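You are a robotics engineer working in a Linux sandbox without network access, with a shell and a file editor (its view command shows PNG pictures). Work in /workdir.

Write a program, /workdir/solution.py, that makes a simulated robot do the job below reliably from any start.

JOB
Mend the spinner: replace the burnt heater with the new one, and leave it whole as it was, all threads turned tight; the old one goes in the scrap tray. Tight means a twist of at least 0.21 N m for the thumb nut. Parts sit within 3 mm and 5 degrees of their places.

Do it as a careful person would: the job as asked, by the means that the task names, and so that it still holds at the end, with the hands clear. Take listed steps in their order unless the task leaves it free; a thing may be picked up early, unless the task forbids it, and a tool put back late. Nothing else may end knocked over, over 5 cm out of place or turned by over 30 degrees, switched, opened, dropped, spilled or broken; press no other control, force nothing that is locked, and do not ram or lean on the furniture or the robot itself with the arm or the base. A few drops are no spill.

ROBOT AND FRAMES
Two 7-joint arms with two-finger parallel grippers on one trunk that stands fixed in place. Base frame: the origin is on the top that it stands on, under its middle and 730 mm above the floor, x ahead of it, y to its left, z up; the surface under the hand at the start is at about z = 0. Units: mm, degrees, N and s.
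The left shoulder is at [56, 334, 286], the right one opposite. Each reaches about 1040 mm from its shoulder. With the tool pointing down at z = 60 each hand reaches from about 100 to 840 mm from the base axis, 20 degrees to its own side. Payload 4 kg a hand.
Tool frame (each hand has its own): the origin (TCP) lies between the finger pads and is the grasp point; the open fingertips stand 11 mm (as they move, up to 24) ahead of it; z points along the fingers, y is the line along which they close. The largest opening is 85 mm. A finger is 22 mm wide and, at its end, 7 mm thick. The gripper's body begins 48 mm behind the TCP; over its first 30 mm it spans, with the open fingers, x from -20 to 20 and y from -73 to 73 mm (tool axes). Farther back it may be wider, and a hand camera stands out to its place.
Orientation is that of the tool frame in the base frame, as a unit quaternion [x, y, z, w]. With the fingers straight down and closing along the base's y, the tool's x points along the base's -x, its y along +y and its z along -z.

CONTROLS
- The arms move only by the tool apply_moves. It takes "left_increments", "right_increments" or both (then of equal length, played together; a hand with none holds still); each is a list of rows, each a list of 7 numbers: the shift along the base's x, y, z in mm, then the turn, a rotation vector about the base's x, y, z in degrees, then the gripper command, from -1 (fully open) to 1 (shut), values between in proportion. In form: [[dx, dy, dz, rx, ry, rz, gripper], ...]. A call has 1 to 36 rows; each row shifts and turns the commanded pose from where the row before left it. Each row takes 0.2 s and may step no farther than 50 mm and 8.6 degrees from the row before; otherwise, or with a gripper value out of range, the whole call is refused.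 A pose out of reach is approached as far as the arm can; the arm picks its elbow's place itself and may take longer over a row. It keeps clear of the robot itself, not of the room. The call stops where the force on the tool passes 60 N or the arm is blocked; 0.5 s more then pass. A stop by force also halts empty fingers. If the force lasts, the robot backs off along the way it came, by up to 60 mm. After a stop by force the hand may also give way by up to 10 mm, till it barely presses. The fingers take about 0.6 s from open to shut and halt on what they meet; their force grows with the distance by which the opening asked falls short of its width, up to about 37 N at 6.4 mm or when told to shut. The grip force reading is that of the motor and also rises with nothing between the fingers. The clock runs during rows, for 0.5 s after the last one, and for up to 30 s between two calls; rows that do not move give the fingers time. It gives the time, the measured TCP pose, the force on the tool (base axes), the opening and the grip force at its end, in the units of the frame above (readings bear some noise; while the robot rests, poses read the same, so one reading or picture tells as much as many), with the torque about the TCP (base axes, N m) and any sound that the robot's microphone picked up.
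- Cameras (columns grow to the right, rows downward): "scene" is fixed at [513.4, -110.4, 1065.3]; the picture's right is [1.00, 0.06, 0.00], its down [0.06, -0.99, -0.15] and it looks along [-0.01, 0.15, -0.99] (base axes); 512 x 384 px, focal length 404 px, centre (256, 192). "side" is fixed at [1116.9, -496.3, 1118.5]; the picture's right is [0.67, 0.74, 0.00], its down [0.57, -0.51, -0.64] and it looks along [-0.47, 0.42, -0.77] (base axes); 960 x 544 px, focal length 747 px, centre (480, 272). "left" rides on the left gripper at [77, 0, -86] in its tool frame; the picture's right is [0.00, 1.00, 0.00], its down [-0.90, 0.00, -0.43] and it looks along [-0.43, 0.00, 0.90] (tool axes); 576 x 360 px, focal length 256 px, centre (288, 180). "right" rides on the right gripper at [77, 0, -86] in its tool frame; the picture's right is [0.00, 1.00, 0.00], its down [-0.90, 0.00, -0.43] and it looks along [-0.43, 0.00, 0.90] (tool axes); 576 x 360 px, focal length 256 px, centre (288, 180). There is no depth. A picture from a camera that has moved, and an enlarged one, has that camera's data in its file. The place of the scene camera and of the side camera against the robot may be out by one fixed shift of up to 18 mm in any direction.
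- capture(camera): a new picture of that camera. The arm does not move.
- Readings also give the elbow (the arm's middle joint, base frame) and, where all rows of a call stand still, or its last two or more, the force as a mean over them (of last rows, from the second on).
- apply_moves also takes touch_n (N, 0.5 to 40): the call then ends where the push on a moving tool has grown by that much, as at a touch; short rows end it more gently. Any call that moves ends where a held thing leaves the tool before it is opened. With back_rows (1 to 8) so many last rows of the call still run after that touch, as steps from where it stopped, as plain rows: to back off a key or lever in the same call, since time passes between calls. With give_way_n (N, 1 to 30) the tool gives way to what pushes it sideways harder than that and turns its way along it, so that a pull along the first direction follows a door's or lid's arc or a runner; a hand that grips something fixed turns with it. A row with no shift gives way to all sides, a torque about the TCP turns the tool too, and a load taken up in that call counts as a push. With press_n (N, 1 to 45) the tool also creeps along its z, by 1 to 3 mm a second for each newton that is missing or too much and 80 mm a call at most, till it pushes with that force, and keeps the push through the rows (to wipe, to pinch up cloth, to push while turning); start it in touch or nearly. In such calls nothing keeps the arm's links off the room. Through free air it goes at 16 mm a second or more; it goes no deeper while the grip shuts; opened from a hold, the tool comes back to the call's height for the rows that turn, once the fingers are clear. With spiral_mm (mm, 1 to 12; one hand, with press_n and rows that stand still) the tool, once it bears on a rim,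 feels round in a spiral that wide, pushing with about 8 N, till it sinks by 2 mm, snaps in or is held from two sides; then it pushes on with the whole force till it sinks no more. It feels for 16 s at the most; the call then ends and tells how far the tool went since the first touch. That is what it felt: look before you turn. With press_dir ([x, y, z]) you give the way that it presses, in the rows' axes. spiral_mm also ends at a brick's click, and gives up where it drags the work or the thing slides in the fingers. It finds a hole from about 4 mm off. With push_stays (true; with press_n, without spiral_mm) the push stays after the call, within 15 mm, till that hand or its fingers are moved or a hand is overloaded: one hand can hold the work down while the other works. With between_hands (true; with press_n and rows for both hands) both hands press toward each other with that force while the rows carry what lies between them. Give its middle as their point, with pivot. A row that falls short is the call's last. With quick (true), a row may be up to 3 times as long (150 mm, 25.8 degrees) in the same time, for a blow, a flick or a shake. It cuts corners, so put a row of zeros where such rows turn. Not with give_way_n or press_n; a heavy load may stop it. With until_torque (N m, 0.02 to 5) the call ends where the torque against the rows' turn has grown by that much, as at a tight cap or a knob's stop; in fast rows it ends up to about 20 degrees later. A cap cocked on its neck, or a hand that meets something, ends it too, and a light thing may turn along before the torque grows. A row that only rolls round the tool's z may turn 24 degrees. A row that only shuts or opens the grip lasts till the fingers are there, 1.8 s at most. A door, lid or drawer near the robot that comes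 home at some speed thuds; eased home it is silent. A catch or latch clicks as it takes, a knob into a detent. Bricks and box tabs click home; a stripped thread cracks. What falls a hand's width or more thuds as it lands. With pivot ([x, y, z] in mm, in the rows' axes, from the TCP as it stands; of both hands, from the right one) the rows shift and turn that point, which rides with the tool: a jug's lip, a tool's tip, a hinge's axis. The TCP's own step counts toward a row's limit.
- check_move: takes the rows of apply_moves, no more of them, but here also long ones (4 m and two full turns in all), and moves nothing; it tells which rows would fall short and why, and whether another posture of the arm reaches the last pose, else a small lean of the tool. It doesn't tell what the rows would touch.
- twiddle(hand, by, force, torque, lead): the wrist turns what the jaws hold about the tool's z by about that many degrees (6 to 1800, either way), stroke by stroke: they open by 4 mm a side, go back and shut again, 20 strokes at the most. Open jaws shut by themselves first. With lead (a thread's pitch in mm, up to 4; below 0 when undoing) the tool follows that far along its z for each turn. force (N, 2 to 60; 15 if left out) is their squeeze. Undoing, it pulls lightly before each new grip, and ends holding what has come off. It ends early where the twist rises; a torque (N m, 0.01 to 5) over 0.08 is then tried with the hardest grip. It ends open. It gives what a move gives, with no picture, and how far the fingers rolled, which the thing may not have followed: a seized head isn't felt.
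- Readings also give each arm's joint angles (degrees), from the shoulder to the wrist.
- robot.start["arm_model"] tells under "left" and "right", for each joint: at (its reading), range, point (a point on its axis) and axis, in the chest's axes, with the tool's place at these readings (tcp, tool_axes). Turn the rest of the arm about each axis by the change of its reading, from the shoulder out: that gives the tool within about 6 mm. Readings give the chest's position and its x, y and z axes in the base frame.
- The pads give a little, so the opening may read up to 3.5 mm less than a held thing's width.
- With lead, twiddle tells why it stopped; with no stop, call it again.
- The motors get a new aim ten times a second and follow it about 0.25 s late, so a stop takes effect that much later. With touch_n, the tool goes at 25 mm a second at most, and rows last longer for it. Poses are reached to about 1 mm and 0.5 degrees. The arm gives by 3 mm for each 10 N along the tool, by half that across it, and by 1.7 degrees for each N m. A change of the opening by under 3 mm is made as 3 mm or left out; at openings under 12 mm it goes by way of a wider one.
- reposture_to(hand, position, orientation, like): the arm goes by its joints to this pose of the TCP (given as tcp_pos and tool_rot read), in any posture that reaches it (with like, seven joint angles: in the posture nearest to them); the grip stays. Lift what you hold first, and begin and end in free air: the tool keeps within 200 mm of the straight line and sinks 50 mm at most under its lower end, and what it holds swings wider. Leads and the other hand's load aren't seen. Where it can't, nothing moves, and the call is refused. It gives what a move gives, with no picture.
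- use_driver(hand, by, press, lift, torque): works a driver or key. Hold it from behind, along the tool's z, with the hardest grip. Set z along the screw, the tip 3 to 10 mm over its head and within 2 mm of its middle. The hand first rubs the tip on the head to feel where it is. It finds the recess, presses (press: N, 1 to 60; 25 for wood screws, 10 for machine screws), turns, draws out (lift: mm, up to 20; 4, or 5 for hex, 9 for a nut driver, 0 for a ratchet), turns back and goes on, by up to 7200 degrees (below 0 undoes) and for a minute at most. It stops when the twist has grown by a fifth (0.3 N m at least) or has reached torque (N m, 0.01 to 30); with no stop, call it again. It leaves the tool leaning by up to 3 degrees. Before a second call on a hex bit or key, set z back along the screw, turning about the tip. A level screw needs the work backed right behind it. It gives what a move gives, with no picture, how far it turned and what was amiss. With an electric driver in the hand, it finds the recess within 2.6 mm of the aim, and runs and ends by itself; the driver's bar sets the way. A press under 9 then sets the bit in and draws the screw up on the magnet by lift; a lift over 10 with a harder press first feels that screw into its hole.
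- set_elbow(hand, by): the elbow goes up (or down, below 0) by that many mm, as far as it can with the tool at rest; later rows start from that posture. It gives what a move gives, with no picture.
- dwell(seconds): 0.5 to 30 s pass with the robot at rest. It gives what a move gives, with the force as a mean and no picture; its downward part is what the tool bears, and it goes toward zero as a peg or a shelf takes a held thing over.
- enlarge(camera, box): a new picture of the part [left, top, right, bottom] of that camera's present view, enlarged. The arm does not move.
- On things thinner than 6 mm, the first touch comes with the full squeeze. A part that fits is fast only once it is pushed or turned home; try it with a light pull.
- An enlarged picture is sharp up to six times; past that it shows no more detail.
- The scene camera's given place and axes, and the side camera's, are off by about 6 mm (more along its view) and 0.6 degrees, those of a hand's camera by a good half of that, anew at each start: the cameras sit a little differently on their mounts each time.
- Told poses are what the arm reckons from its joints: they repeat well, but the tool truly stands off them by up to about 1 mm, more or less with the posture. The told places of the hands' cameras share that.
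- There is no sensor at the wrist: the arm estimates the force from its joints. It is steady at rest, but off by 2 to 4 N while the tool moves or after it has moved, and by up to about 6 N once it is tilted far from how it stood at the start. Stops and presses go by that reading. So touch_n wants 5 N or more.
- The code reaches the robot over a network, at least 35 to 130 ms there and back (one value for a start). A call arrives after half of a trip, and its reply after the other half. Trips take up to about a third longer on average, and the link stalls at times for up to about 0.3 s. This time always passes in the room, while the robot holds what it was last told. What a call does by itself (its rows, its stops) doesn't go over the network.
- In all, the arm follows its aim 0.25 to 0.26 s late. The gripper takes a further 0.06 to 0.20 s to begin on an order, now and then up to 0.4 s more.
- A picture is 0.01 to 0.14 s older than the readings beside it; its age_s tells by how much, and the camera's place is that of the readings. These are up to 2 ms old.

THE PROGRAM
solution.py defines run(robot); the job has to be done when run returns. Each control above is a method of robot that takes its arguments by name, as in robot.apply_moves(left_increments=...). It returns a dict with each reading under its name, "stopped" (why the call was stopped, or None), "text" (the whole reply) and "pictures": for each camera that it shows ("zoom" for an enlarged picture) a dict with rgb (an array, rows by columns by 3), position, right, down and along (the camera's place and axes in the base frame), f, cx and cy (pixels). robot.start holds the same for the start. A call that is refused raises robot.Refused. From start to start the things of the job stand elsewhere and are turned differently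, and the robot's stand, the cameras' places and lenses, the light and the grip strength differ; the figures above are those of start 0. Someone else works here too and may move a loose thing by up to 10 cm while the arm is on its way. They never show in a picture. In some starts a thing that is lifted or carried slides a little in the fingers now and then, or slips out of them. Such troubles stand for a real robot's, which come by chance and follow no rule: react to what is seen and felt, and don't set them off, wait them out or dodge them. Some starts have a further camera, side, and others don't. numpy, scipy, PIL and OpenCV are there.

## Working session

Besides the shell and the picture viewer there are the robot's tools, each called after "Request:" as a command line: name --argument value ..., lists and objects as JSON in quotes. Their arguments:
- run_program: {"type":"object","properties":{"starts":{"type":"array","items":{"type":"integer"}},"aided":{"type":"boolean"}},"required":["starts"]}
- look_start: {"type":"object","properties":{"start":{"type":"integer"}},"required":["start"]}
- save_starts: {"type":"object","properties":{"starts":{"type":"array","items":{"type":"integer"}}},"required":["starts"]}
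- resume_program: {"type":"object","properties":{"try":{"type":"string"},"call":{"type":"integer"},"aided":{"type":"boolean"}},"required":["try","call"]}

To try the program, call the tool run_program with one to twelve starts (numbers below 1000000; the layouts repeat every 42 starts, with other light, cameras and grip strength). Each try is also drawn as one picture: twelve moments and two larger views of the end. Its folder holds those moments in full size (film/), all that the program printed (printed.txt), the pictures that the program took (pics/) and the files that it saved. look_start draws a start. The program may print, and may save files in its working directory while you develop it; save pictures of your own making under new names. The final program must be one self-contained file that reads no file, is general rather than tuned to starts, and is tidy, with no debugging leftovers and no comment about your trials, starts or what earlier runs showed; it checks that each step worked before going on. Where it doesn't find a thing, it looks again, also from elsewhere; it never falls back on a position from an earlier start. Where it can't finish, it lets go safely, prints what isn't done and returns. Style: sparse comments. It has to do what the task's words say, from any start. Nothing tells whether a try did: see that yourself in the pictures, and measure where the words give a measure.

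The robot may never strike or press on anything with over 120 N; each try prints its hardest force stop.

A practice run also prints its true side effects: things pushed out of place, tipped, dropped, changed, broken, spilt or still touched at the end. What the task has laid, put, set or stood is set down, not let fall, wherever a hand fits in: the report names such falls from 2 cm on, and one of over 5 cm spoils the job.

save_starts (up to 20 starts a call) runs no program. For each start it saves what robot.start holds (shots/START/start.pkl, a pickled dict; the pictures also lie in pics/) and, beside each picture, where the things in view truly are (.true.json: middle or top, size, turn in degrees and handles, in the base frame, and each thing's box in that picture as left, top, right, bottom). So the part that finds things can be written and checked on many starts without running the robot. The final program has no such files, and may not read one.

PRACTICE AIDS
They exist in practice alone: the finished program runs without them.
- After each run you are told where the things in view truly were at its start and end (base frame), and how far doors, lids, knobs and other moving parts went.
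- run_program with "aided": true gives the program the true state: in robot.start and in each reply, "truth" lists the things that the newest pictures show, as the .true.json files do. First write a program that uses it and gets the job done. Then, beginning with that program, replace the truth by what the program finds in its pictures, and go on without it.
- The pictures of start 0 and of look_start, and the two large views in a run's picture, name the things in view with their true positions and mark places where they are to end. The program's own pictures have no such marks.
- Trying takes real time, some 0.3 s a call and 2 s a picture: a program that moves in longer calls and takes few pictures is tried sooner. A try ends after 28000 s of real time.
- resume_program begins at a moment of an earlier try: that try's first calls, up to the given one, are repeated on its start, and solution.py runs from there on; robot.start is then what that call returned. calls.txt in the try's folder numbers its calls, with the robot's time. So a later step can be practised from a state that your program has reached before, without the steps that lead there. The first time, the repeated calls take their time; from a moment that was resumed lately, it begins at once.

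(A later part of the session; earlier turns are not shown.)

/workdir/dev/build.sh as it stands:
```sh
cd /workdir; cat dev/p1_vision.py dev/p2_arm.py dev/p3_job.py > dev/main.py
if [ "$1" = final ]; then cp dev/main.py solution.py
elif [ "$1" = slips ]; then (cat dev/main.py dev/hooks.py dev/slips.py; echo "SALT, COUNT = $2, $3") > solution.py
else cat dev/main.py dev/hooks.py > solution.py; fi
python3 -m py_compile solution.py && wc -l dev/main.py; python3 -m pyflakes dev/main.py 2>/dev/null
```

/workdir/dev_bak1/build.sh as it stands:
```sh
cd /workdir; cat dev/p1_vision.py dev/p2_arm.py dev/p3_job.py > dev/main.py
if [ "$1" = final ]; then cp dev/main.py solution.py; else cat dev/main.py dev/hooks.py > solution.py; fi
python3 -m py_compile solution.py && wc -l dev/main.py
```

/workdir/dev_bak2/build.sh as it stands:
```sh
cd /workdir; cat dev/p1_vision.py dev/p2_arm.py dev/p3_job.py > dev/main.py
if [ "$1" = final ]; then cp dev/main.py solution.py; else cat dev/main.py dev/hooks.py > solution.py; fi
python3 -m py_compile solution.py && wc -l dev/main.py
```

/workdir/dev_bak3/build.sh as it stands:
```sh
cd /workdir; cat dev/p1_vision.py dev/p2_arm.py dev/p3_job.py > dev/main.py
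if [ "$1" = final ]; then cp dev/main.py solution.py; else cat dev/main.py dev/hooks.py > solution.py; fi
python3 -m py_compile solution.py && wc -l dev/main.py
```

```bash
cd /workdir && sed -n 283,368p dev/p3_job.py; echo ------; cat dev/hooks.py; echo ------; cat dev/slips.py; echo -----; cat dev/sum.py; cat dev/lg.sh; cat dev/ed.py
```

```text
        self.in_hand = view.tool_rot.inv().apply(best[0] - view.tool_pos), pitch if abs(level - pitch) < 3 else level
        return True

    # Moving

    def check_grip(self):
        if self.held and abs(self.arm.read("gripper_width") - self.held.face.width) > 4:
            part, self.held = self.held, None
            part.place = at_height(self.arm.pos, self.resting_heights(part, self.arm.pos)[0])
            raise Slipped(f"the {part.name} slipped out of the fingers")

    def step(self, *where, **how):
        """One move, after which a held part must still be in the fingers."""
        done = self.arm.move(*where, **how)
        self.check_grip()
        return done

    def go(self, pos, yaw, pitch=0.0, clear=CLEAR):
        """Goes over what stands on the bench to that pose."""
        arm = self.arm
        if apart(pos, arm.pos) > 12 or abs(yaw - arm.yaw) + abs(pitch - arm.pitch) > 10:
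            if arm.pos[2] < clear - 2:
                self.step(at_height(arm.pos, clear))
            self.step(at_height(pos, max(pos[2], clear)), yaw, pitch)
            if pos[2] >= clear:
                return
        guard = {"step": 10, "touch_n": 12} if pos[2] < min(arm.pos[2] - 15, CLEAR) else {}
        self.step(pos, yaw, pitch, **guard)

    def approach(self, part, place, turn=LEVEL, pitch=0, tried=()):
        """The yaw and pitch at which the jaws meet the part squarely and the hand stays clearest of other things."""
        grasp = place + part.face.grasp * UP
        pitch = pitch or self.arm.pitch_for(grasp, at_height(place, CLEAR))
        if abs(pitch) > 10:
            return self.arm.facing(place), pitch
        half = part.face.width / 2 + 9
        shape = np.array([[x, s * y, z] for s in (-1, 1) for x, y, z in (
            (11, half + 7, 22), (-11, half + 7, 22), (11, half + 16, -8), (-11, half + 16, -8),
            (20, 73, -45), (-20, 73, -45), (60, 30, -65), (105, 30, -65))])
        things = [(self.machine, BOWL[0][0] - 3, BOWL[1][0], BOWL[1][1]), (self.machine, 0, 29, self.lid.seat),
                  (self.machine, 0, 3, SPINDLE_TOP), (np.zeros(3), 0, 75, 1000)]
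        things += [(p.place, 0, p.radius, p.place[2]) for p in self.parts if p is not part]

        def cost(wrist):
            yaw = self.arm.facing(place, wrist)
            points = grasp + attitude(yaw, pitch).apply(shape)
            total = abs(wrist) / 30 + 1500 * (heading(yaw + 90) @ turn.apply(UP)) ** 2
            total += sum(300 for other in tried if abs(wrap(2 * (yaw - other))) < 70)
            for middle, inner, outer, top in things:
                r = np.linalg.norm(points[:, :2] - middle[:2], axis=1)
                gap = np.max([inner - r, r - outer, points[:, 2] - top], axis=0)
                total += (np.maximum(15 - gap, 0) ** 2).sum()
            return total

        return self.arm.facing(place, min(range(-135, 136, 15), key=cost)), pitch

    def room_at(self, part, point):
        """How far a point in the bowl is from its wall, the pedestal and the other parts."""
        r = apart(point, self.machine)
        others = [apart(p.place, point) - p.radius for p in self.parts if p is not part]
        return min(BOWL[0][0] - r, r - PEDESTAL_RADIUS, *others)

    def hold(self, part, place):
        """Shuts the fingers and checks that the part, whose top is at that place, is between them."""
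        if abs(self.arm.jaws(0) - part.face.width) > 3:
            self.arm.jaws(85)
            return False
        offset = self.arm.rot.inv().apply(place - self.arm.read("tcp_pos")) * [1, 0, 1]
        self.held, self.as_taken = part, (offset, self.arm.pitch)
        self.in_hand = self.as_taken
        return True

    def release(self):
        part, self.held = self.held, None
        part.place = self.arm.read("tcp_pos") + self.arm.rot.apply(self.in_hand[0])
        self.arm.jaws(part.face.width + 16)
        self.step(self.arm.pos + 45 * UP, step=15)

    def push(self, tip, way, distance, yaw, pitch):
        """Brings the shut fingertips down to that point and moves them sideways."""
        start = tip - attitude(yaw, pitch).apply(24 * UP)
        self.arm.jaws(0)
        self.go(start + 35 * UP, yaw, pitch)
        self.step(start, step=5, touch_n=8)
        self.step(self.arm.pos + 2 * UP + distance * way, step=5, touch_n=10)
        self.step(self.arm.pos - 6 * way)
------


# ---- dev hooks
import pickle, time, traceback, functools
np.set_printoptions(precision=1, suppress=True, linewidth=220)
_f = open('log.txt', 'w'); _T = {}; _n = [0, 0]; _depth = [0]; _stack = []
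def LOG(*a): print(' ' * _depth[0], *a, file=_f, flush=True)
_NAMES = {'thumb nut': 'thumb nut', 'lid': 'spinner lid', 'burnt heater': 'burnt heater', 'new heater': 'new heater'}
class Proxy:
    def __init__(self, robot): self.r = robot; self.start = robot.start; self.Refused = robot.Refused; self.t = 0; self.note(robot.start)
    def note(self, r):
        for t in r.get('truth') or []:
            c = np.array(t.get('centre', t.get('top'))); o = _T.get(t['name'])
            if o is not None and t['name'] not in _NAMES.values() and np.linalg.norm(c[:2] - o['c'][:2]) > 3: LOG('!!MOVED', t['name'], o['c'], c)
            _T[t['name']] = dict(t, c=c, n=_n[1])
    def __getattr__(self, name):
        def call(**k):
            r = getattr(self.r, name)(**k); _n[0] += 1
            if name in ('capture', 'enlarge'):
                _n[1] += 1; self.note(r); p = dict(list(r['pictures'].values())[0])
                p['rgb'] = np.asarray(p['rgb']); J = _job[0]
                pickle.dump(dict(pic=p, truth=r.get('truth'), mount=J.mount, shift=J.shift, machine=J.machine, stack=list(_stack), held=J.held and J.held.name, in_hand=J.in_hand), open('p%03d_%s.pkl' % (_n[1], _stack[-1] if _stack else ''), 'wb'))
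                LOG('pic', _n[1], k)
            elif name != 'dwell':
                extra = [l[:150] for l in r['text'].split('\n') if not l.startswith(('left_', 'chest', 'right_', 't:'))]
                rows = k.get('right_increments') or k.get('left_increments'); self.t = r['t']
                if 'left_increments' in k or k.get('hand') == 'left': r = dict(r); r0 = dict(r); name2 = 'LEFT'; r = {a.replace('left_', 'right_'): b for a, b in r.items() if not a.startswith('right_')}
                else: r0 = r; name2 = ''
                LOG('#%d t%.0f' % (_n[0], r['t']), name2 + name[:4], '' if not rows else '%d%s g%.2f' % (len(rows), np.sum(rows, 0)[:6], rows[-1][6]), {a: b for a, b in k.items() if 'incr' not in a and name[:4] != 'repo'} or '', '->', r['right_tcp_pos'], 'F', r['right_contact_force'], 'Mz', r['right_moment'][2], 'w', r['right_gripper_width'], r['right_grasp_force'], 'J', np.round(r['right_joint angles']).astype(int), extra or '')
                return r0
            return r
        return call
_job = [None]
def _truth(part):
    t = _T.get(_NAMES[part.name])
    return None if t is None else (t['c'] + [0, 0, part.height / 2], t.get('tilt'), 'age', _n[1] - t['n'])
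def _wrap(name):
    f = getattr(Job, name)
    def g(self, *a, **k):
        _job[0] = self; LOG('>', name, *[getattr(x, 'name', getattr(x, '__name__', x if not isinstance(x, list) else '')) for x in a]); _depth[0] += 1; _stack.append(name)
        try: r = f(self, *a, **k)
        except BaseException as e:
            LOG('!!EXC', name, repr(e)); raise
        finally: _depth[0] -= 1; _stack.pop()
        s = ''
        if name == 'measure': s = (None if r is None else (a[0].place, 'tilt %.1f' % (tilt_of(r) + 180 * a[0].upside_down)), 'TRUE', _truth(a[0]))
        elif name in ('see_machine', 'calibrate_camera', 'find_machine'): s = (self.machine, self.mount if name[0] == 'c' else '', 'TRUE', _T.get('hire floss maker', {}).get('c'))
        elif name == 'see_tray': s = (a[0].place, 'TRUE', _T.get(a[0].name, {}).get('c'))
        elif name == 'see_in_hand':
            t = _truth(self.held); s = (r, self.in_hand[0], '%.1f' % self.in_hand[1], 'TRUE', t and (self.arm.rot.inv().apply(t[0] - self.arm.read('tcp_pos')), t[1:]))
        elif name == 'hold': s = (r, self.in_hand)
        elif not isinstance(r, (list, View, Rot)): s = r
        LOG('<', name, str(s).replace('array', '').replace('np.float64', ''))
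        return r
    setattr(Job, name, g)
for _k in [k for k, v in vars(Job).items() if callable(v) and k not in ('__init__', 'snap', 'sweep', 'step', 'go', 'approach', 'resting_heights', 'pose_for', 'height_over', 'parking', 'room_views', 'candidates', 'retry', 'grip_nut', 'sight', 'check_grip', 'room_at', 'search_bowl', 'overlook', 'push')]: _wrap(_k)
_q = [0]
def _wrapf(name, fmt):
    f = globals()[name]
    def g(*a, **k):
        _q[0] += 1
        try: r = f(*a, **k)
        finally: _q[0] -= 1
        if not _q[0]: LOG('.', name, fmt(r))
        return r
    globals()[name] = g
_mr = match_rings
def match_pose(view, rings, guess, reach, heights, turns=(LEVEL,), colour=None):
    r = max(((*_mr(view, rings, guess + h * UP, reach, turn, colour), turn) for h in heights for turn in turns), key=lambda found: found[1])
    LOG('. match_pose', len(heights) * len(turns), '%s %.2f tilt %.0f' % (r[0], r[1], tilt_of(r[2]))); return r
_wrapf('triangulate', str); _wrapf('fit_in_depth', lambda r: '%s seen %.2f' % r); _wrapf('match_rings', lambda r: '%s %.2f' % (r[0], r[1])); _wrapf('fit_rings', lambda r: '%s tilt %.1f seen %.2f' % (r[0], tilt_of(r[1]), r[2])); _wrapf('find_tray', lambda r: '%s %.2f' % r); _wrapf('find_patch', str); _wrapf('calibrate', lambda r: 'worst %.2f' % r[2])
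_run = run
def run(robot):
    try: _run(Proxy(robot))
    except Exception:
        LOG('!!CRASH', traceback.format_exc()); raise
------


# ---- dev: let parts fall on purpose, to practise the recovery
_rng = [None]; _plan = {}
_go = Job.go
def _go2(self, pos, yaw, pitch=0.0, clear=CLEAR):
    if _rng[0] is None:
        _rng[0] = np.random.default_rng(int(np.asarray(self.robot.start['pictures']['scene']['rgb']).sum()) % 100000 + SALT)
        r = _rng[0]
        for n in r.permutation(['thumb nut', 'lid', 'burnt heater', 'new heater'])[:COUNT]:
            _plan[n] = dict(phase=r.integers(2) if n in ('thumb nut', 'lid') else 0, r=r.uniform(6, 45) if n in ('thumb nut', 'lid') else r.choice([r.uniform(12, 60), r.uniform(12, 60), r.uniform(95, 125)]))
    part, arm = self.held, self.arm
    p = part and _plan.get(part.name)
    if p and arm.hand == 'right' and apart(pos, arm.pos) > 40:
        a, b = apart(arm.pos, self.machine), apart(pos, self.machine)
        if min(a, b) < p['r'] < max(a, b) and (part.name.endswith('heater') or (a > b) == p['phase']):
            del _plan[part.name]
            self.step(at_height(arm.pos, max(arm.pos[2], CLEAR)))
            f = min(np.linspace(0, 1, 200), key=lambda f: abs(apart(arm.pos + f * (pos - arm.pos), self.machine) - p['r']))
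            self.step(at_height(arm.pos + f * (pos - arm.pos), CLEAR), arm.yaw + f * (yaw - arm.yaw), arm.pitch)
            LOG('!!DROP', part.name, 'r %.0f' % p['r'])
            arm.jaws(part.face.width + 7); arm.jaws(0); self.check_grip()
    return _go(self, pos, yaw, pitch, clear)
Job.go = _go2
-----
import sys,re,glob,os,numpy as np
for d in sys.argv[1:]:
    L=open(d+'/log.txt').read().split('\n')
    calls=[l for l in L if re.match(r'\s*#\d+',l)]
    cnt=lambda k:sum(1 for l in L if l.strip().startswith('> '+k))
    num=lambda s:np.array([float(x) for x in re.findall(r'-?\d+\.?\d*',s)])
    err=[0]; gaps=[]; slid=[]; last=None
    ev=[]
    for l in L:
        s=l.strip()
        if s.startswith('< measure (((') and 'None' not in s:
            v=num(s); e=np.abs(v[:3]-v[4:7]).max()
            err.append(e)
            if e>1.6 or v[3]>0: ev.append(s)
        if s.startswith('< lower'): gaps.append(round(float(s.split()[2]),1))
        if s.startswith('< hold (True'): last=num(s)
        if s.startswith('< see_in_hand (True'):
            v=num(s)
            if last is not None and (np.abs(v[:4]-last[:4]).max()>1.8 or len(v)>7 and (v[7]>2 or np.abs(v[:3]-v[4:7]).max()>1.6)): ev.append('slid %s -> %s'%(last,v[:8]))
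        if '!!' in s and 'favour box' not in s: ev.append(s)
        if re.match(r'< (measure \(None|see_in_hand \(False|hold \(False|fit_on False|set_down False|assemble False|scrap_old False|is_tight False|is_seated False|is_scrapped False|centre_in_tray True|tighten False)',s): ev.append(s)
        elif s.startswith('#') and re.search(r"sound|heard|thud|crack|right hand out|blocked|left the|leaves",s): ev.append(re.sub(r"\[\"right joints allow[^\"]*\",?",'',re.sub(r' J \[[^]]*\]','',s)))
        elif s.startswith('. calibrate worst') and float(s.split()[-1])>1.2: ev.append(s)
    print(os.path.basename(d.rstrip('/')), *calls[-1].split()[:2], 'meas',cnt('measure'),'err %.1f'%max(err),'tray',cnt('see_tray'),'pick',cnt('pick'),'gaps',[g for g in gaps if abs(g)>1.2], open(d+'/printed.txt').read().strip()[:120].replace('\n',' | ').replace('The spinner is mended.','OK'))
    for e in ev[:14]: print('    ',re.sub(' +',' ',e)[:230])
sed -E 's/ J \[[^]]*\]//; s/"right joints allow[^"]*",? ?//; s/ \[\]$//; s/the force on the tool changed by as much as was asked.*/TOUCH/; s/ +/ /g' $1/log.txt | grep -v -E '^ ?\[ ?-?[01]\., ' | cut -c1-${2:-190}
def sub(path, old, new):
    s=open(path).read(); assert s.count(old)==1,(path,old,s.count(old)); open(path,'w').write(s.replace(old,new))
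def between(path, a, b, new):
    s=open(path).read(); i=s.index(a); j=s.index(b,i); open(path,'w').write(s[:i]+new+s[j:])
P='dev/p1_vision.py'; A='dev/p2_arm.py'; J='dev/p3_job.py'; H='dev/hooks.py'
```

```bash
cd /workdir && sh dev/build.sh
```

```text
1080 dev/main.py
```

Request:
run_program --starts '[33,34,35,36,39,40,41]' --aided true

```text
start 33: the program ran to its end; ended at 580 s after 283 calls; force stops 0; side effects: none; picture: runs/019_start33/film.png
truly, at the start (base frame, mm): hire floss maker middle [305.0, -223.0, 58.0], turned -67.0 degrees; new heater middle [128.0, 102.0, 17.0], turned -72.0 degrees; spinner lid middle [305.0, -223.0, 92.0], turned -67.0 degrees; thumb nut middle [305.0, -223.0, 114.0], turned -67.0 degrees; burnt heater middle [305.0, -223.0, 71.0], turned -67.0 degrees; scrap tray top [603.0, -427.0, 4.0], turned -81.0 degrees; scrap tray middle [603.0, -427.0, 11.0], turned -81.0 degrees; favour jar lid middle [506.0, 81.0, 81.0], turned 135.0 degrees; favour jar middle [506.0, 81.0, 43.0], turned 135.0 degrees; kraft party bag middle [392.0, 194.0, 59.0]
truly, at the end (base frame, mm): hire floss maker middle [305.0, -223.0, 58.0], turned -67.0 degrees; new heater middle [305.0, -222.0, 71.0], turned -130.0 degrees; spinner lid middle [305.0, -223.0, 92.0], turned -78.0 degrees; thumb nut middle [305.0, -223.0, 113.0], turned -36.0 degrees; burnt heater middle [604.0, -426.0, 17.0], turned -101.0 degrees; scrap tray top [603.0, -427.0, 4.0], turned -81.0 degrees; scrap tray middle [603.0, -427.0, 11.0], turned -81.0 degrees; floss maker leaflet middle [711.0, -151.0, 133.0], turned -43.0 degrees
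The spinner is mended.

start 34: the program ran to its end; ended at 570 s after 284 calls; force stops 0; side effects: none; picture: runs/019_start34/film.png
truly, at the start (base frame, mm): hire floss maker middle [306.0, -224.0, 58.0], turned -29.0 degrees; new heater middle [270.0, 108.0, 17.0], turned -43.0 degrees; spinner lid middle [306.0, -224.0, 92.0], turned -29.0 degrees; thumb nut middle [306.0, -224.0, 114.0], turned -29.0 degrees; burnt heater middle [306.0, -224.0, 71.0], turned -29.0 degrees; scrap tray top [557.0, -388.0, 4.0], turned -44.0 degrees; favour jar lid middle [506.0, 81.0, 81.0], turned 135.0 degrees; favour jar middle [506.0, 81.0, 43.0], turned 135.0 degrees; kraft party bag middle [392.0, 194.0, 59.0]; floss maker leaflet middle [704.0, -152.0, 133.0], turned -44.0 degrees; spares tray middle [273.0, 111.0, 11.0], turned -43.0 degrees; scrap tray middle [557.0, -388.0, 11.0], turned -44.0 degrees
truly, at the end (base frame, mm): hire floss maker middle [306.0, -224.0, 58.0], turned -29.0 degrees; new heater middle [306.0, -224.0, 71.0], turned -84.0 degrees; spinner lid middle [307.0, -224.0, 92.0], turned -38.0 degrees; thumb nut middle [306.0, -224.0, 113.0], turned 20.0 degrees; burnt heater middle [558.0, -388.0, 17.0], turned -58.0 degrees; scrap tray top [557.0, -388.0, 4.0], turned -44.0 degrees; scrap tray middle [557.0, -388.0, 11.0], turned -44.0 degrees; floss maker leaflet middle [704.0, -152.0, 133.0], turned -44.0 degrees
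The spinner is mended.

start 35: the program ran to its end; ended at 597 s after 292 calls; force stops 0; side effects: none; picture: runs/019_start35/film.png
truly, at the start (base frame, mm): hire floss maker middle [510.0, 10.0, 58.0], turned -9.0 degrees; new heater middle [172.0, 19.0, 17.0], turned 27.0 degrees; spinner lid middle [510.0, 10.0, 92.0], turned -9.0 degrees; thumb nut middle [510.0, 10.0, 114.0], turned -9.0 degrees; burnt heater middle [510.0, 10.0, 71.0], turned -9.0 degrees; scrap tray top [758.0, 51.0, 4.0], turned 1.0 degrees; favour jar lid middle [400.0, 315.0, 81.0], turned -180.0 degrees; kraft party bag middle [240.0, 315.0, 59.0]; favour jar middle [400.0, 315.0, 43.0], turned -180.0 degrees; spares tray middle [170.0, 23.0, 11.0], turned 27.0 degrees
truly, at the end (base frame, mm): hire floss maker middle [510.0, 10.0, 58.0], turned -9.0 degrees; new heater middle [510.0, 11.0, 71.0], turned -8.0 degrees; spinner lid middle [510.0, 10.0, 92.0], turned -22.0 degrees; thumb nut middle [510.0, 10.0, 113.0], turned 28.0 degrees; burnt heater middle [758.0, 52.0, 17.0], turned -17.0 degrees; scrap tray top [758.0, 51.0, 4.0], turned 1.0 degrees; scrap tray middle [758.0, 51.0, 11.0], turned 1.0 degrees; floss maker leaflet middle [771.0, 293.0, 133.0], turned 4.0 degrees; favour jar lid middle [400.0, 315.0, 81.0], turned -180.0 degrees; kraft party bag middle [240.0, 315.0, 59.0]; favour jar middle [400.0, 315.0, 43.0], turned -180.0 degrees
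The spinner is mended.

start 36: the program ran to its end; ended at 566 s after 293 calls; force stops 0; side effects: none; picture: runs/019_start36/film.png
truly, at the start (base frame, mm): hire floss maker middle [329.0, -245.0, 58.0], turned -68.0 degrees; new heater middle [156.0, 60.0, 17.0], turned -52.0 degrees; spinner lid middle [329.0, -245.0, 92.0], turned -68.0 degrees; thumb nut middle [329.0, -245.0, 114.0], turned -68.0 degrees; burnt heater middle [329.0, -245.0, 71.0], turned -68.0 degrees; scrap tray top [601.0, -412.0, 4.0], turned -58.0 degrees; favour jar lid middle [506.0, 11.0, 81.0], turned 135.0 degrees; favour jar middle [506.0, 11.0, 43.0], turned 135.0 degrees; kraft party bag middle [392.0, 124.0, 59.0]; floss maker leaflet middle [732.0, -218.0, 133.0], turned -43.0 degrees
truly, at the end (base frame, mm): hire floss maker middle [329.0, -245.0, 58.0], turned -68.0 degrees; new heater middle [328.0, -245.0, 71.0], turned -111.0 degrees; spinner lid middle [329.0, -245.0, 92.0], turned -79.0 degrees; thumb nut middle [329.0, -245.0, 113.0], turned -20.0 degrees; burnt heater middle [602.0, -412.0, 17.0], turned -94.0 degrees; scrap tray top [601.0, -412.0, 4.0], turned -58.0 degrees; scrap tray middle [601.0, -412.0, 11.0], turned -58.0 degrees; floss maker leaflet middle [732.0, -218.0, 133.0], turned -43.0 degrees
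The spinner is mended.

start 39: the program ran to its end; ended at 606 s after 308 calls; force stops 0; side effects: none; picture: runs/019_start39/film.png
truly, at the start (base frame, mm): hire floss maker middle [455.0, 4.0, 58.0], turned 13.0 degrees; new heater middle [131.0, 130.0, 17.0], turned 1.0 degrees; spinner lid middle [455.0, 4.0, 92.0], turned 13.0 degrees; thumb nut middle [455.0, 4.0, 114.0], turned 13.0 degrees; burnt heater middle [455.0, 4.0, 71.0], turned 13.0 degrees; scrap tray top [753.0, 22.0, 4.0], turned 3.0 degrees; favour jar lid middle [400.0, 315.0, 81.0], turned -180.0 degrees; favour jar middle [400.0, 315.0, 43.0], turned -180.0 degrees; kraft party bag middle [240.0, 315.0, 59.0]; floss maker leaflet middle [686.0, 289.0, 133.0], turned 3.0 degrees; spares tray middle [131.0, 134.0, 11.0], turned 1.0 degrees
truly, at the end (base frame, mm): hire floss maker middle [454.0, 4.0, 58.0], turned 13.0 degrees; new heater middle [454.0, 5.0, 71.0], turned -40.0 degrees; spinner lid middle [454.0, 5.0, 92.0], turned -4.0 degrees; thumb nut middle [454.0, 4.0, 113.0], turned 63.0 degrees; burnt heater middle [753.0, 22.0, 17.0], turned 0.0 degrees; scrap tray top [753.0, 22.0, 4.0], turned 3.0 degrees; scrap tray middle [753.0, 22.0, 11.0], turned 3.0 degrees; floss maker leaflet middle [686.0, 289.0, 133.0], turned 3.0 degrees; favour jar lid middle [400.0, 315.0, 81.0], turned -180.0 degrees; kraft party bag middle [240.0, 315.0, 59.0]; favour jar middle [400.0, 315.0, 43.0], turned -180.0 degrees
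the lid slipped out of the fingers
The spinner is mended.

start 40: the program ran to its end; ended at 556 s after 287 calls; force stops 0; side effects: none; picture: runs/019_start40/film.png
truly, at the start (base frame, mm): hire floss maker middle [422.0, 20.0, 58.0], turned 11.0 degrees; new heater middle [129.0, 144.0, 17.0], turned -6.0 degrees; spinner lid middle [422.0, 20.0, 92.0], turned 11.0 degrees; thumb nut middle [422.0, 20.0, 114.0], turned 11.0 degrees; burnt heater middle [422.0, 20.0, 71.0], turned 11.0 degrees; scrap tray top [775.0, 47.0, 4.0], turned -35.0 degrees; favour jar lid middle [400.0, 315.0, 81.0], turned -180.0 degrees; favour jar middle [400.0, 315.0, 43.0], turned -180.0 degrees; kraft party bag middle [240.0, 315.0, 59.0]; floss maker leaflet middle [742.0, 298.0, 133.0], turned -2.0 degrees
truly, at the end (base frame, mm): hire floss maker middle [423.0, 20.0, 58.0], turned 11.0 degrees; new heater middle [423.0, 21.0, 71.0], turned -43.0 degrees; spinner lid middle [423.0, 21.0, 92.0], turned -6.0 degrees; thumb nut middle [423.0, 20.0, 113.0], turned 36.0 degrees; burnt heater middle [777.0, 48.0, 17.0], turned -5.0 degrees; scrap tray top [775.0, 47.0, 4.0], turned -35.0 degrees; scrap tray middle [775.0, 47.0, 11.0], turned -35.0 degrees; floss maker leaflet middle [742.0, 298.0, 133.0], turned -2.0 degrees; favour jar lid middle [400.0, 315.0, 81.0], turned -180.0 degrees; kraft party bag middle [240.0, 315.0, 59.0]; favour jar middle [400.0, 315.0, 43.0], turned -180.0 degrees
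The spinner is mended.

start 41: the program ran to its end; ended at 550 s after 281 calls; force stops 0; side effects: none; picture: runs/019_start41/film.png
truly, at the start (base frame, mm): hire floss maker middle [314.0, -200.0, 58.0], turned -76.0 degrees; new heater middle [154.0, 91.0, 17.0], turned -75.0 degrees; spinner lid middle [314.0, -200.0, 92.0], turned -76.0 degrees; thumb nut middle [314.0, -200.0, 114.0], turned -75.0 degrees; burnt heater middle [314.0, -200.0, 71.0], turned -76.0 degrees; scrap tray top [613.0, -401.0, 4.0], turned -49.0 degrees; favour jar lid middle [506.0, 81.0, 81.0], turned 135.0 degrees; favour jar middle [506.0, 81.0, 43.0], turned 135.0 degrees; kraft party bag middle [392.0, 194.0, 59.0]
truly, at the end (base frame, mm): hire floss maker middle [314.0, -200.0, 58.0], turned -76.0 degrees; new heater middle [314.0, -200.0, 71.0], turned -125.0 degrees; spinner lid middle [314.0, -200.0, 92.0], turned -86.0 degrees; thumb nut middle [314.0, -200.0, 113.0], turned -31.0 degrees; burnt heater middle [613.0, -401.0, 17.0], turned -110.0 degrees; scrap tray top [613.0, -401.0, 4.0], turned -49.0 degrees; scrap tray middle [613.0, -401.0, 11.0], turned -49.0 degrees; floss maker leaflet middle [774.0, -199.0, 133.0], turned -44.0 degrees
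The spinner is mended.
```

```bash
cd /workdir && python3 dev/sum.py runs/019_start*; sh dev/build.sh slips 1 1
```

```text
019_start33 #283 t580 meas 9 err 1.0 tray 3 pick 5 gaps [] OK
019_start34 #284 t570 meas 9 err 0.8 tray 3 pick 5 gaps [] OK
019_start35 #292 t596 meas 9 err 1.1 tray 4 pick 5 gaps [] OK
019_start36 #293 t566 meas 9 err 0.6 tray 3 pick 5 gaps [24.0] OK
019_start39 #308 t606 meas 10 err 0.8 tray 3 pick 6 gaps [23.5] the lid slipped out of the fingers | OK
     #177 t354 appl 10[ 0. 0. 45.1 0. 0. 0. ] g1.00 {'touch_n': 14} -> [526.0, 14.6, 117.3] F [-0.7, 1.1, -0.9] Mz -0.01 w 0.0 25.7 'stopped in row 8 (right hand): the held thing left the tool; the commanded pose is now the measured on
     !!EXC take Slipped('the lid slipped out of the fingers')
     !!EXC pick Slipped('the lid slipped out of the fingers')
     !!EXC assemble Slipped('the lid slipped out of the fingers')
019_start40 #287 t556 meas 9 err 1.5 tray 3 pick 5 gaps [2.3] OK
     slid [-0.3 -0. 9.3 0. ] -> [-0. 0.1 13.1 0. -0.2 -0.9 12.6 0. ]
019_start41 #281 t550 meas 9 err 1.2 tray 3 pick 5 gaps [] OK
1080 dev/main.py
```

```bash
cd /workdir && sh dev/lg.sh runs/019_start36 | grep -n -B14 -A10 "lower 24"; sh dev/lg.sh runs/019_start39 | grep -n -B12 -A8 "lower 23.5"
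```

```text
386- . match_rings [ 323.8 -245.7 145.5] 0.57
387- . fit_rings [ 328.4 -244.3 151.4] tilt 0.4 seen 0.81
388- . match_rings [ 321.3 -246.5 142.5] 0.48
389- . fit_rings [ 328.4 -244.3 151.4] tilt 0.3 seen 0.81
390- . match_rings [ 320.1 -246.8 139.5] 0.33
391- . fit_rings [ 328.4 -244.3 151.4] tilt 0.3 seen 0.81
392- . match_rings [ 330.6 -243.6 136.5] 0.19
393- . fit_rings [ 329.9 -243.1 135.2] tilt 3.2 seen 0.14
394- . match_rings [ 328.9 -244.8 133.5] 0.19
395- . fit_rings [ 328.5 -244.6 132.1] tilt 3.0 seen 0.21
396- < see_in_hand (True, ([-0.5, 0.1, 9.3]), '0.0', 'TRUE', (([-0. , 0.7, 8.7]), (0, 'age', 0)))
397- #182 t345 appl 1[ 0.3 0.3 -4.9 0. 0. 0. ] g1.00 -> [329.2, -244.2, 155.5] F [0.2, -0.6, -0.6] Mz -0.02 w 33.7 37.4
398- > lower [ 328.6 -244.5 105. ]
399- #183 t347 appl 10[ -0.1 0. -49.1 0. 0. 0. ] g1.00 {'touch_n': 6} -> [329.8, -244.0, 138.3] F [1.1, -0.9, 1.7] Mz -0.03 w 33.7 37.6 ["stopped in row 5 (right hand): TOUCH
400: < lower 24.045618577083417
401- #184 t348 appl 5[ 0. 0. 21.7 0. 0. 0. ] g1.00 {'touch_n': 14} -> [329.3, -244.2, 160.4] F [0.0, -0.3, -2.9] Mz -0.23 w 33.7 38.2
402- #185 t349 appl 1[-1. -0.4 -0.1 0. -0.1 0.2] g1.00 -> [328.9, -245.1, 160.1] F [0.5, -0.3, -2.0] Mz -0.2 w 33.7 37.1
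403- > see_machine
404- pic 33 {'camera': 'right'}
405- . match_rings [ 328.6 -244.5 0. ] 0.55
406- . fit_rings [ 328.6 -244.5 0. ] tilt 0.0 seen 0.66
407- < see_machine (([ 328.6, -244.5, 0. ]), '', 'TRUE', ([ 329., -245., 58.]))
408- > see_in_hand
409- pic 34 {'camera': 'right', 'box': [125, 135, 447, 336]}
410- . match_rings [ 330.7 -244.3 153.6] 0.70
422- . match_rings [448.2 -0.9 142.1] 0.49
423- . fit_rings [454. 4. 150.9] tilt 0.2 seen 0.82
424- . match_rings [447.2 -1.7 139.1] 0.34
425- . fit_rings [454. 4. 150.9] tilt 0.2 seen 0.82
426- . match_rings [450.2 1.7 136.1] 0.21
427- . fit_rings [451.4 1.9 140.1] tilt 8.3 seen 0.30
428- . match_rings [445.7 2.1 133.1] 0.19
429- . fit_rings [445.8 1.2 133. ] tilt 4.8 seen 0.16
430- < see_in_hand (True, ([0.2, 0.1, 9.3]), '0.0', 'TRUE', (([0. , 0. , 9.2]), (0, 'age', 0)))
431- #199 t382 appl 1[-0.1 -0.4 -4.7 0. 0. 0. ] g1.00 -> [454.6, 3.5, 155.3] F [0.0, 0.2, -0.5] Mz 0.02 w 32.8 38.5
432- > lower [454.2 3.7 105. ]
433- #200 t383 appl 10[ -0.1 0.1 -49. 0. 0. 0. ] g1.00 {'touch_n': 6} -> [453.8, 3.4, 137.8] F [1.4, 1.0, -2.6] Mz 0.03 w 32.8 37.9 ["stopped in row 6 (right hand): TOUCH
434: < lower 23.53229669408691
435- #201 t385 appl 5[ 0. 0. 22.2 0. 0. 0. ] g1.00 {'touch_n': 14} -> [454.1, 2.9, 160.6] F [0.3, -0.9, 0.3] Mz -0.12 w 32.8 38.1
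436- #202 t386 appl 1[ 0.4 0.5 -0.2 0.1 -0.2 0. ] g1.00 -> [454.3, 4.4, 160.0] F [-0.2, -0.9, -1.3] Mz -0.1 w 32.8 37.6
437- > see_machine
438- pic 35 {'camera': 'right'}
439- . match_rings [454.2 3.7 0. ] 0.59
440- . fit_rings [454.2 4. 0. ] tilt 0.0 seen 0.65
441- < see_machine (([454.2, 4. , 0. ]), '', 'TRUE', ([455., 4., 58.]))
442- > see_in_hand
```

```bash
cd /workdir && sh dev/build.sh slips 1 2
```

```text
1080 dev/main.py
```

Request:
run_program --starts '[0,1,2,3]' --aided true

```text
start 0: the program ran to its end; ended at 1073 s after 553 calls; force stops 0; side effects: none; picture: runs/020_start0/film.png
truly, at the start (base frame, mm): hire floss maker middle [465.0, -24.0, 58.0], turned 31.0 degrees; new heater middle [146.0, 101.0, 17.0], turned -12.0 degrees; spinner lid middle [465.0, -24.0, 92.0], turned 31.0 degrees; thumb nut middle [465.0, -24.0, 114.0], turned 31.0 degrees; burnt heater middle [465.0, -24.0, 71.0], turned 31.0 degrees; scrap tray top [789.0, 78.0, 4.0], turned 11.0 degrees; favour jar lid middle [400.0, 315.0, 81.0], turned -180.0 degrees; favour jar middle [400.0, 315.0, 43.0], turned -180.0 degrees; floss maker leaflet middle [672.0, 292.0, 133.0], turned 6.0 degrees; kraft party bag middle [240.0, 315.0, 59.0]
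truly, at the end (base frame, mm): hire floss maker middle [466.0, -24.0, 58.0], turned 31.0 degrees; new heater middle [466.0, -24.0, 71.0], turned -59.0 degrees; spinner lid middle [466.0, -24.0, 92.0], turned 20.0 degrees; thumb nut middle [466.0, -24.0, 113.0], turned -169.0 degrees; burnt heater middle [797.0, 86.0, 17.0], turned 94.0 degrees; scrap tray top [789.0, 78.0, 4.0], turned 11.0 degrees; scrap tray middle [789.0, 78.0, 11.0], turned 11.0 degrees; floss maker leaflet middle [672.0, 292.0, 133.0], turned 6.0 degrees; favour jar lid middle [400.0, 315.0, 81.0], turned -180.0 degrees; kraft party bag middle [240.0, 315.0, 59.0]; favour jar middle [400.0, 315.0, 43.0], turned -180.0 degrees
the lid slipped out of the fingers
the burnt heater slipped out of the fingers
The spinner is mended.

start 1: the program ran to its end; ended at 875 s after 447 calls; force stops 0; side effects: none; picture: runs/020_start1/film.png
truly, at the start (base frame, mm): hire floss maker middle [443.0, 4.0, 58.0], turned -22.0 degrees; new heater middle [168.0, 55.0, 17.0], turned 9.0 degrees; spinner lid middle [443.0, 4.0, 92.0], turned -22.0 degrees; thumb nut middle [443.0, 4.0, 114.0], turned -22.0 degrees; burnt heater middle [443.0, 4.0, 71.0], turned -22.0 degrees; scrap tray top [767.0, 19.0, 4.0], turned 7.0 degrees; favour jar lid middle [400.0, 315.0, 81.0], turned -180.0 degrees; favour jar middle [400.0, 315.0, 43.0], turned -180.0 degrees; kraft party bag middle [240.0, 315.0, 59.0]; spares tray middle [167.0, 59.0, 11.0], turned 9.0 degrees; floss maker leaflet middle [750.0, 298.0, 133.0], turned 4.0 degrees
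truly, at the end (base frame, mm): hire floss maker middle [443.0, 5.0, 58.0], turned -22.0 degrees; new heater middle [442.0, 5.0, 71.0], turned -24.0 degrees; spinner lid middle [442.0, 5.0, 92.0], turned -49.0 degrees; thumb nut middle [443.0, 5.0, 113.0], turned 92.0 degrees; burnt heater middle [765.0, 19.0, 17.0], turned 72.0 degrees; scrap tray top [767.0, 19.0, 4.0], turned 7.0 degrees; scrap tray middle [767.0, 19.0, 11.0], turned 7.0 degrees; floss maker leaflet middle [750.0, 298.0, 133.0], turned 4.0 degrees; favour jar lid middle [400.0, 315.0, 81.0], turned -180.0 degrees; kraft party bag middle [240.0, 315.0, 59.0]; favour jar middle [400.0, 315.0, 43.0], turned -180.0 degrees
the thumb nut slipped out of the fingers
the burnt heater slipped out of the fingers
The spinner is mended.

start 2: the program ran to its end; ended at 496 s after 263 calls; force stops 0; side effects: none; picture: runs/020_start2/film.png
truly, at the start (base frame, mm): hire floss maker middle [414.0, -24.0, 58.0], turned 10.0 degrees; new heater middle [157.0, 97.0, 17.0], turned -13.0 degrees; spinner lid middle [414.0, -24.0, 92.0], turned 10.0 degrees; thumb nut middle [414.0, -24.0, 114.0], turned 10.0 degrees; burnt heater middle [414.0, -24.0, 71.0], turned 10.0 degrees; scrap tray top [762.0, 26.0, 4.0], turned -22.0 degrees; favour jar lid middle [350.0, 315.0, 81.0], turned -180.0 degrees; favour jar middle [350.0, 315.0, 43.0], turned -180.0 degrees; kraft party bag middle [190.0, 315.0, 59.0]; floss maker leaflet middle [725.0, 290.0, 133.0], turned 2.0 degrees; spares tray middle [158.0, 100.0, 11.0], turned -13.0 degrees
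truly, at the end (base frame, mm): hire floss maker middle [414.0, -24.0, 58.0], turned 10.0 degrees; new heater middle [413.0, -25.0, 71.0], turned -52.0 degrees; spinner lid middle [485.0, -13.0, 62.0], turned -156.0 degrees; thumb nut middle [416.0, 52.0, 58.0], turned 134.0 degrees; burnt heater middle [769.0, 30.0, 17.0], turned -137.0 degrees; scrap tray top [762.0, 26.0, 4.0], turned -22.0 degrees; scrap tray middle [762.0, 26.0, 11.0], turned -22.0 degrees; favour jar lid middle [350.0, 315.0, 81.0], turned -180.0 degrees; favour jar middle [350.0, 315.0, 43.0], turned -180.0 degrees; floss maker leaflet middle [725.0, 290.0, 133.0], turned 2.0 degrees; spares tray middle [158.0, 100.0, 11.0], turned -13.0 degrees; kraft party bag middle [190.0, 315.0, 59.0]
the burnt heater slipped out of the fingers
the lid slipped out of the fingers
Stopped: it found no way there; nothing moved. Not done: put the lid on; screw the thumb nut tight; check the scrap tray.

start 3: the program ran to its end; ended at 800 s after 399 calls; force stops 0; side effects: none; picture: runs/020_start3/film.png
truly, at the start (base frame, mm): hire floss maker middle [449.0, -44.0, 58.0], turned 27.0 degrees; new heater middle [165.0, 99.0, 17.0], turned -25.0 degrees; spinner lid middle [449.0, -44.0, 92.0], turned 27.0 degrees; thumb nut middle [449.0, -44.0, 114.0], turned 27.0 degrees; burnt heater middle [449.0, -44.0, 71.0], turned 27.0 degrees; scrap tray top [765.0, 68.0, 4.0], turned 15.0 degrees; favour jar lid middle [400.0, 315.0, 81.0], turned -180.0 degrees; kraft party bag middle [240.0, 315.0, 59.0]; favour jar middle [400.0, 315.0, 43.0], turned -180.0 degrees; spares tray middle [166.0, 103.0, 11.0], turned -25.0 degrees
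truly, at the end (base frame, mm): hire floss maker middle [449.0, -44.0, 58.0], turned 27.0 degrees; new heater middle [449.0, -44.0, 71.0], turned 95.0 degrees; spinner lid middle [450.0, -44.0, 92.0], turned 12.0 degrees; thumb nut middle [449.0, -44.0, 113.0], turned 122.0 degrees; burnt heater middle [766.0, 68.0, 17.0], turned 21.0 degrees; scrap tray top [766.0, 68.0, 4.0], turned 15.0 degrees; scrap tray middle [766.0, 68.0, 11.0], turned 15.0 degrees; floss maker leaflet middle [736.0, 292.0, 133.0], turned 2.0 degrees; favour jar lid middle [400.0, 315.0, 81.0], turned -180.0 degrees; kraft party bag middle [240.0, 315.0, 59.0]; favour jar middle [400.0, 315.0, 43.0], turned -180.0 degrees
the new heater slipped out of the fingers
the thumb nut slipped out of the fingers
The spinner is mended.
```

```bash
cd /workdir && python3 dev/sum.py runs/020_start*; cat > dev/lj.sh <<'E'
# job-level log only
sh dev/lg.sh $1 ${2:-170} | grep -v -E '^ ?(\. (match_rings|fit_rings|fit_in_depth|match_pose)|#[0-9]+ t[0-9]+ appl)' | grep -v -E '^ ?(pic|> (lower|hold|release|see_in_hand|see_machine|measure)|< (release|lower))'
E
sh dev/lj.sh runs/020_start2 | sed -n '/DROP lid/,$p'
```

```text
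020_start0 #553 t1073 meas 23 err 376.1 tray 6 pick 8 gaps [3.1, 10.1] the lid slipped out of the fingers | the burnt heater slipped out of the fingers | OK
     !!DROP lid r 20
     !!EXC set_down Slipped('the lid slipped out of the fingers')
     !!EXC park Slipped('the lid slipped out of the fingers')
     < measure (None, 'TRUE', (([535., -9., 75.]), 0, 'age', 0))
     !!DROP burnt heater r 106
     !!EXC set_down Slipped('the burnt heater slipped out of the fingers')
     !!EXC scrap_old Slipped('the burnt heater slipped out of the fingers')
     < measure (None, 'TRUE', (([522., 47., 89.]), 90, 'age', 0))
     < measure ((([145.9, 100.7, 30. ]), 'tilt 0.0'), 'TRUE', (([522., 47., 89.]), 90, 'age', 0))
     < measure ((([788.4, 77.7, 30. ]), 'tilt 0.0'), 'TRUE', (([522., 47., 89.]), 90, 'age', 0))
     < measure (None, 'TRUE', (([788., 78., 30.]), 0, 'age', 0))
     < measure (None, 'TRUE', (([788., 78., 30.]), 0, 'age', 0))
     < measure (None, 'TRUE', (([788., 78., 30.]), 0, 'age', 0))
     < measure (None, 'TRUE', (([507., 35., 75.]), 180, 'age', 0))
020_start1 #447 t875 meas 17 err 8.4 tray 4 pick 7 gaps [5.5] the thumb nut slipped out of the fingers | the burnt heater slipped out of the fingers | OK
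     !!DROP thumb nut r 27
     !!EXC set_down Slipped('the thumb nut slipped out of the fingers')
     !!EXC park Slipped('the thumb nut slipped out of the fingers')
     < measure (None, 'TRUE', (([446. , 98. , 66.5]), 0, 'age', 0))
     !!DROP burnt heater r 60
     !!EXC set_down Slipped('the burnt heater slipped out of the fingers')
     !!EXC scrap_old Slipped('the burnt heater slipped out of the fingers')
     < measure (None, 'TRUE', (([522., -43., 90.]), 90, 'age', 0))
     < measure (None, 'TRUE', (([494., -70., 92.]), 117, 'age', 0))
     < measure (None, 'TRUE', (([494., -70., 92.]), 117, 'age', 0))
     < measure (None, 'TRUE', (([494., -70., 92.]), 117, 'age', 0))
     < measure ((([497.2, -61.6, 85.3]), 'tilt 15.8'), 'TRUE', (([494., -70., 92.]), 117, 'age', 0))
     < hold (False, (([ 5.1, -0. , 0.8]), 20))
     < is_tight False
020_start2 #262 t496 meas 9 err 5.2 tray 3 pick 6 gaps [8.6, 7.3] the burnt heater slipped out of the fingers | the lid slipped out of the fingers | Stopped: it found no way there; nothing m
     !!DROP burnt heater r 18
     !!EXC set_down Slipped('the burnt heater slipped out of the fingers')
     !!EXC scrap_old Slipped('the burnt heater slipped out of the fingers')
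     < measure ((([434.2, -21.3, 85.2]), 'tilt 20.8'), 'TRUE', (([429., -22., 86.]), 21, 'age', 0))
     !!DROP lid r 8
     !!EXC fit_on Slipped('the lid slipped out of the fingers')
     !!EXC assemble Slipped('the lid slipped out of the fingers')
     < measure (None, 'TRUE', (([496., -1., 75.]), 180, 'age', 0))
     < measure ((([496.9, -0.5, 75. ]), 'tilt 180.0'), 'TRUE', (([496., -1., 75.]), 180, 'age', 0))
     slid [0.1 0. 1.1 0. ] -> [-2.0e-01 -1.0e-01 1.3e+00 0.0e+00 -1.1e+00 -0.0e+00 1.3e+00 1.8e+02]
     !!EXC turn_over Refused('it found no way there; nothing moved')
     !!EXC pick Refused('it found no way there; nothing moved')
     !!EXC assemble Refused('it found no way there; nothing moved')
020_start3 #399 t800 meas 14 err 1.0 tray 4 pick 7 gaps [] the new heater slipped out of the fingers | the thumb nut slipped out of the fingers | OK
     !!DROP new heater r 117
     !!EXC fit_on Slipped('the new heater slipped out of the fingers')
     !!EXC assemble Slipped('the new heater slipped out of the fingers')
     < measure (None, 'TRUE', (([403., -19., 80.]), 170, 'age', 0))
     < measure ((([402.1, -18.2, 80. ]), 'tilt 10.2'), 'TRUE', (([403., -19., 80.]), 170, 'age', 0))
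     slid [-0.1 0. -0.1 0. ] -> [ 3.0e-01 -1.0e-01 -7.0e-01 0.0e+00 -1.1e+00 -5.0e-01 -1.0e-01 1.8e+02]
     !!DROP thumb nut r 32
     !!EXC fit_on Slipped('the thumb nut slipped out of the fingers')
     !!EXC assemble Slipped('the thumb nut slipped out of the fingers')
     !!EXC fasten Slipped('the thumb nut slipped out of the fingers')
     < measure ((([473.3, 18.2, 66. ]), 'tilt 180.0'), 'TRUE', (([473. , 18. , 66.5]), 180, 'age', 0))
     slid [ 0. -0. 8.8 0. ] -> [ 1.0e-01 -0.0e+00 8.4e+00 0.0e+00 -3.0e-01 -3.0e-01 9.2e+00 1.8e+02]
 !!DROP lid r 8
 !!EXC fit_on Slipped('the lid slipped out of the fingers')
 !!EXC assemble Slipped('the lid slipped out of the fingers')
 > assemble lid
 > pick lid 0
 > locate lid False
 < measure (None, 'TRUE', (([496., -1., 75.]), 180, 'age', 0))
 < see_machine (([414.3, -24.2, 0. ]), '', 'TRUE', ([414., -24., 58.]))
 . find_patch None
 . triangulate [496.8 -0.5 74.9]
 < measure ((([496.9, -0.5, 75. ]), 'tilt 180.0'), 'TRUE', (([496., -1., 75.]), 180, 'age', 0))
 < locate 
 > take lid Rotation.from_matrix(array([[1., 0., 0.],
 < hold (True, (([0.1, 0. , 1.1]), (0.0)))
 < take True
 > turn_over lid
 < see_in_hand (True, ([-0.2, -0.1, 1.3]), '0.0', 'TRUE', (([-1.1, -0. , 1.3]), (180, 'age', 0)))
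 !!EXC turn_over Refused('it found no way there; nothing moved')
 !!EXC pick Refused('it found no way there; nothing moved')
 !!EXC assemble Refused('it found no way there; nothing moved')
 > withdraw
 > set_down [485.4 -13.2 49. ] -171.19883836077324
 < set_down True
 < withdraw None
```

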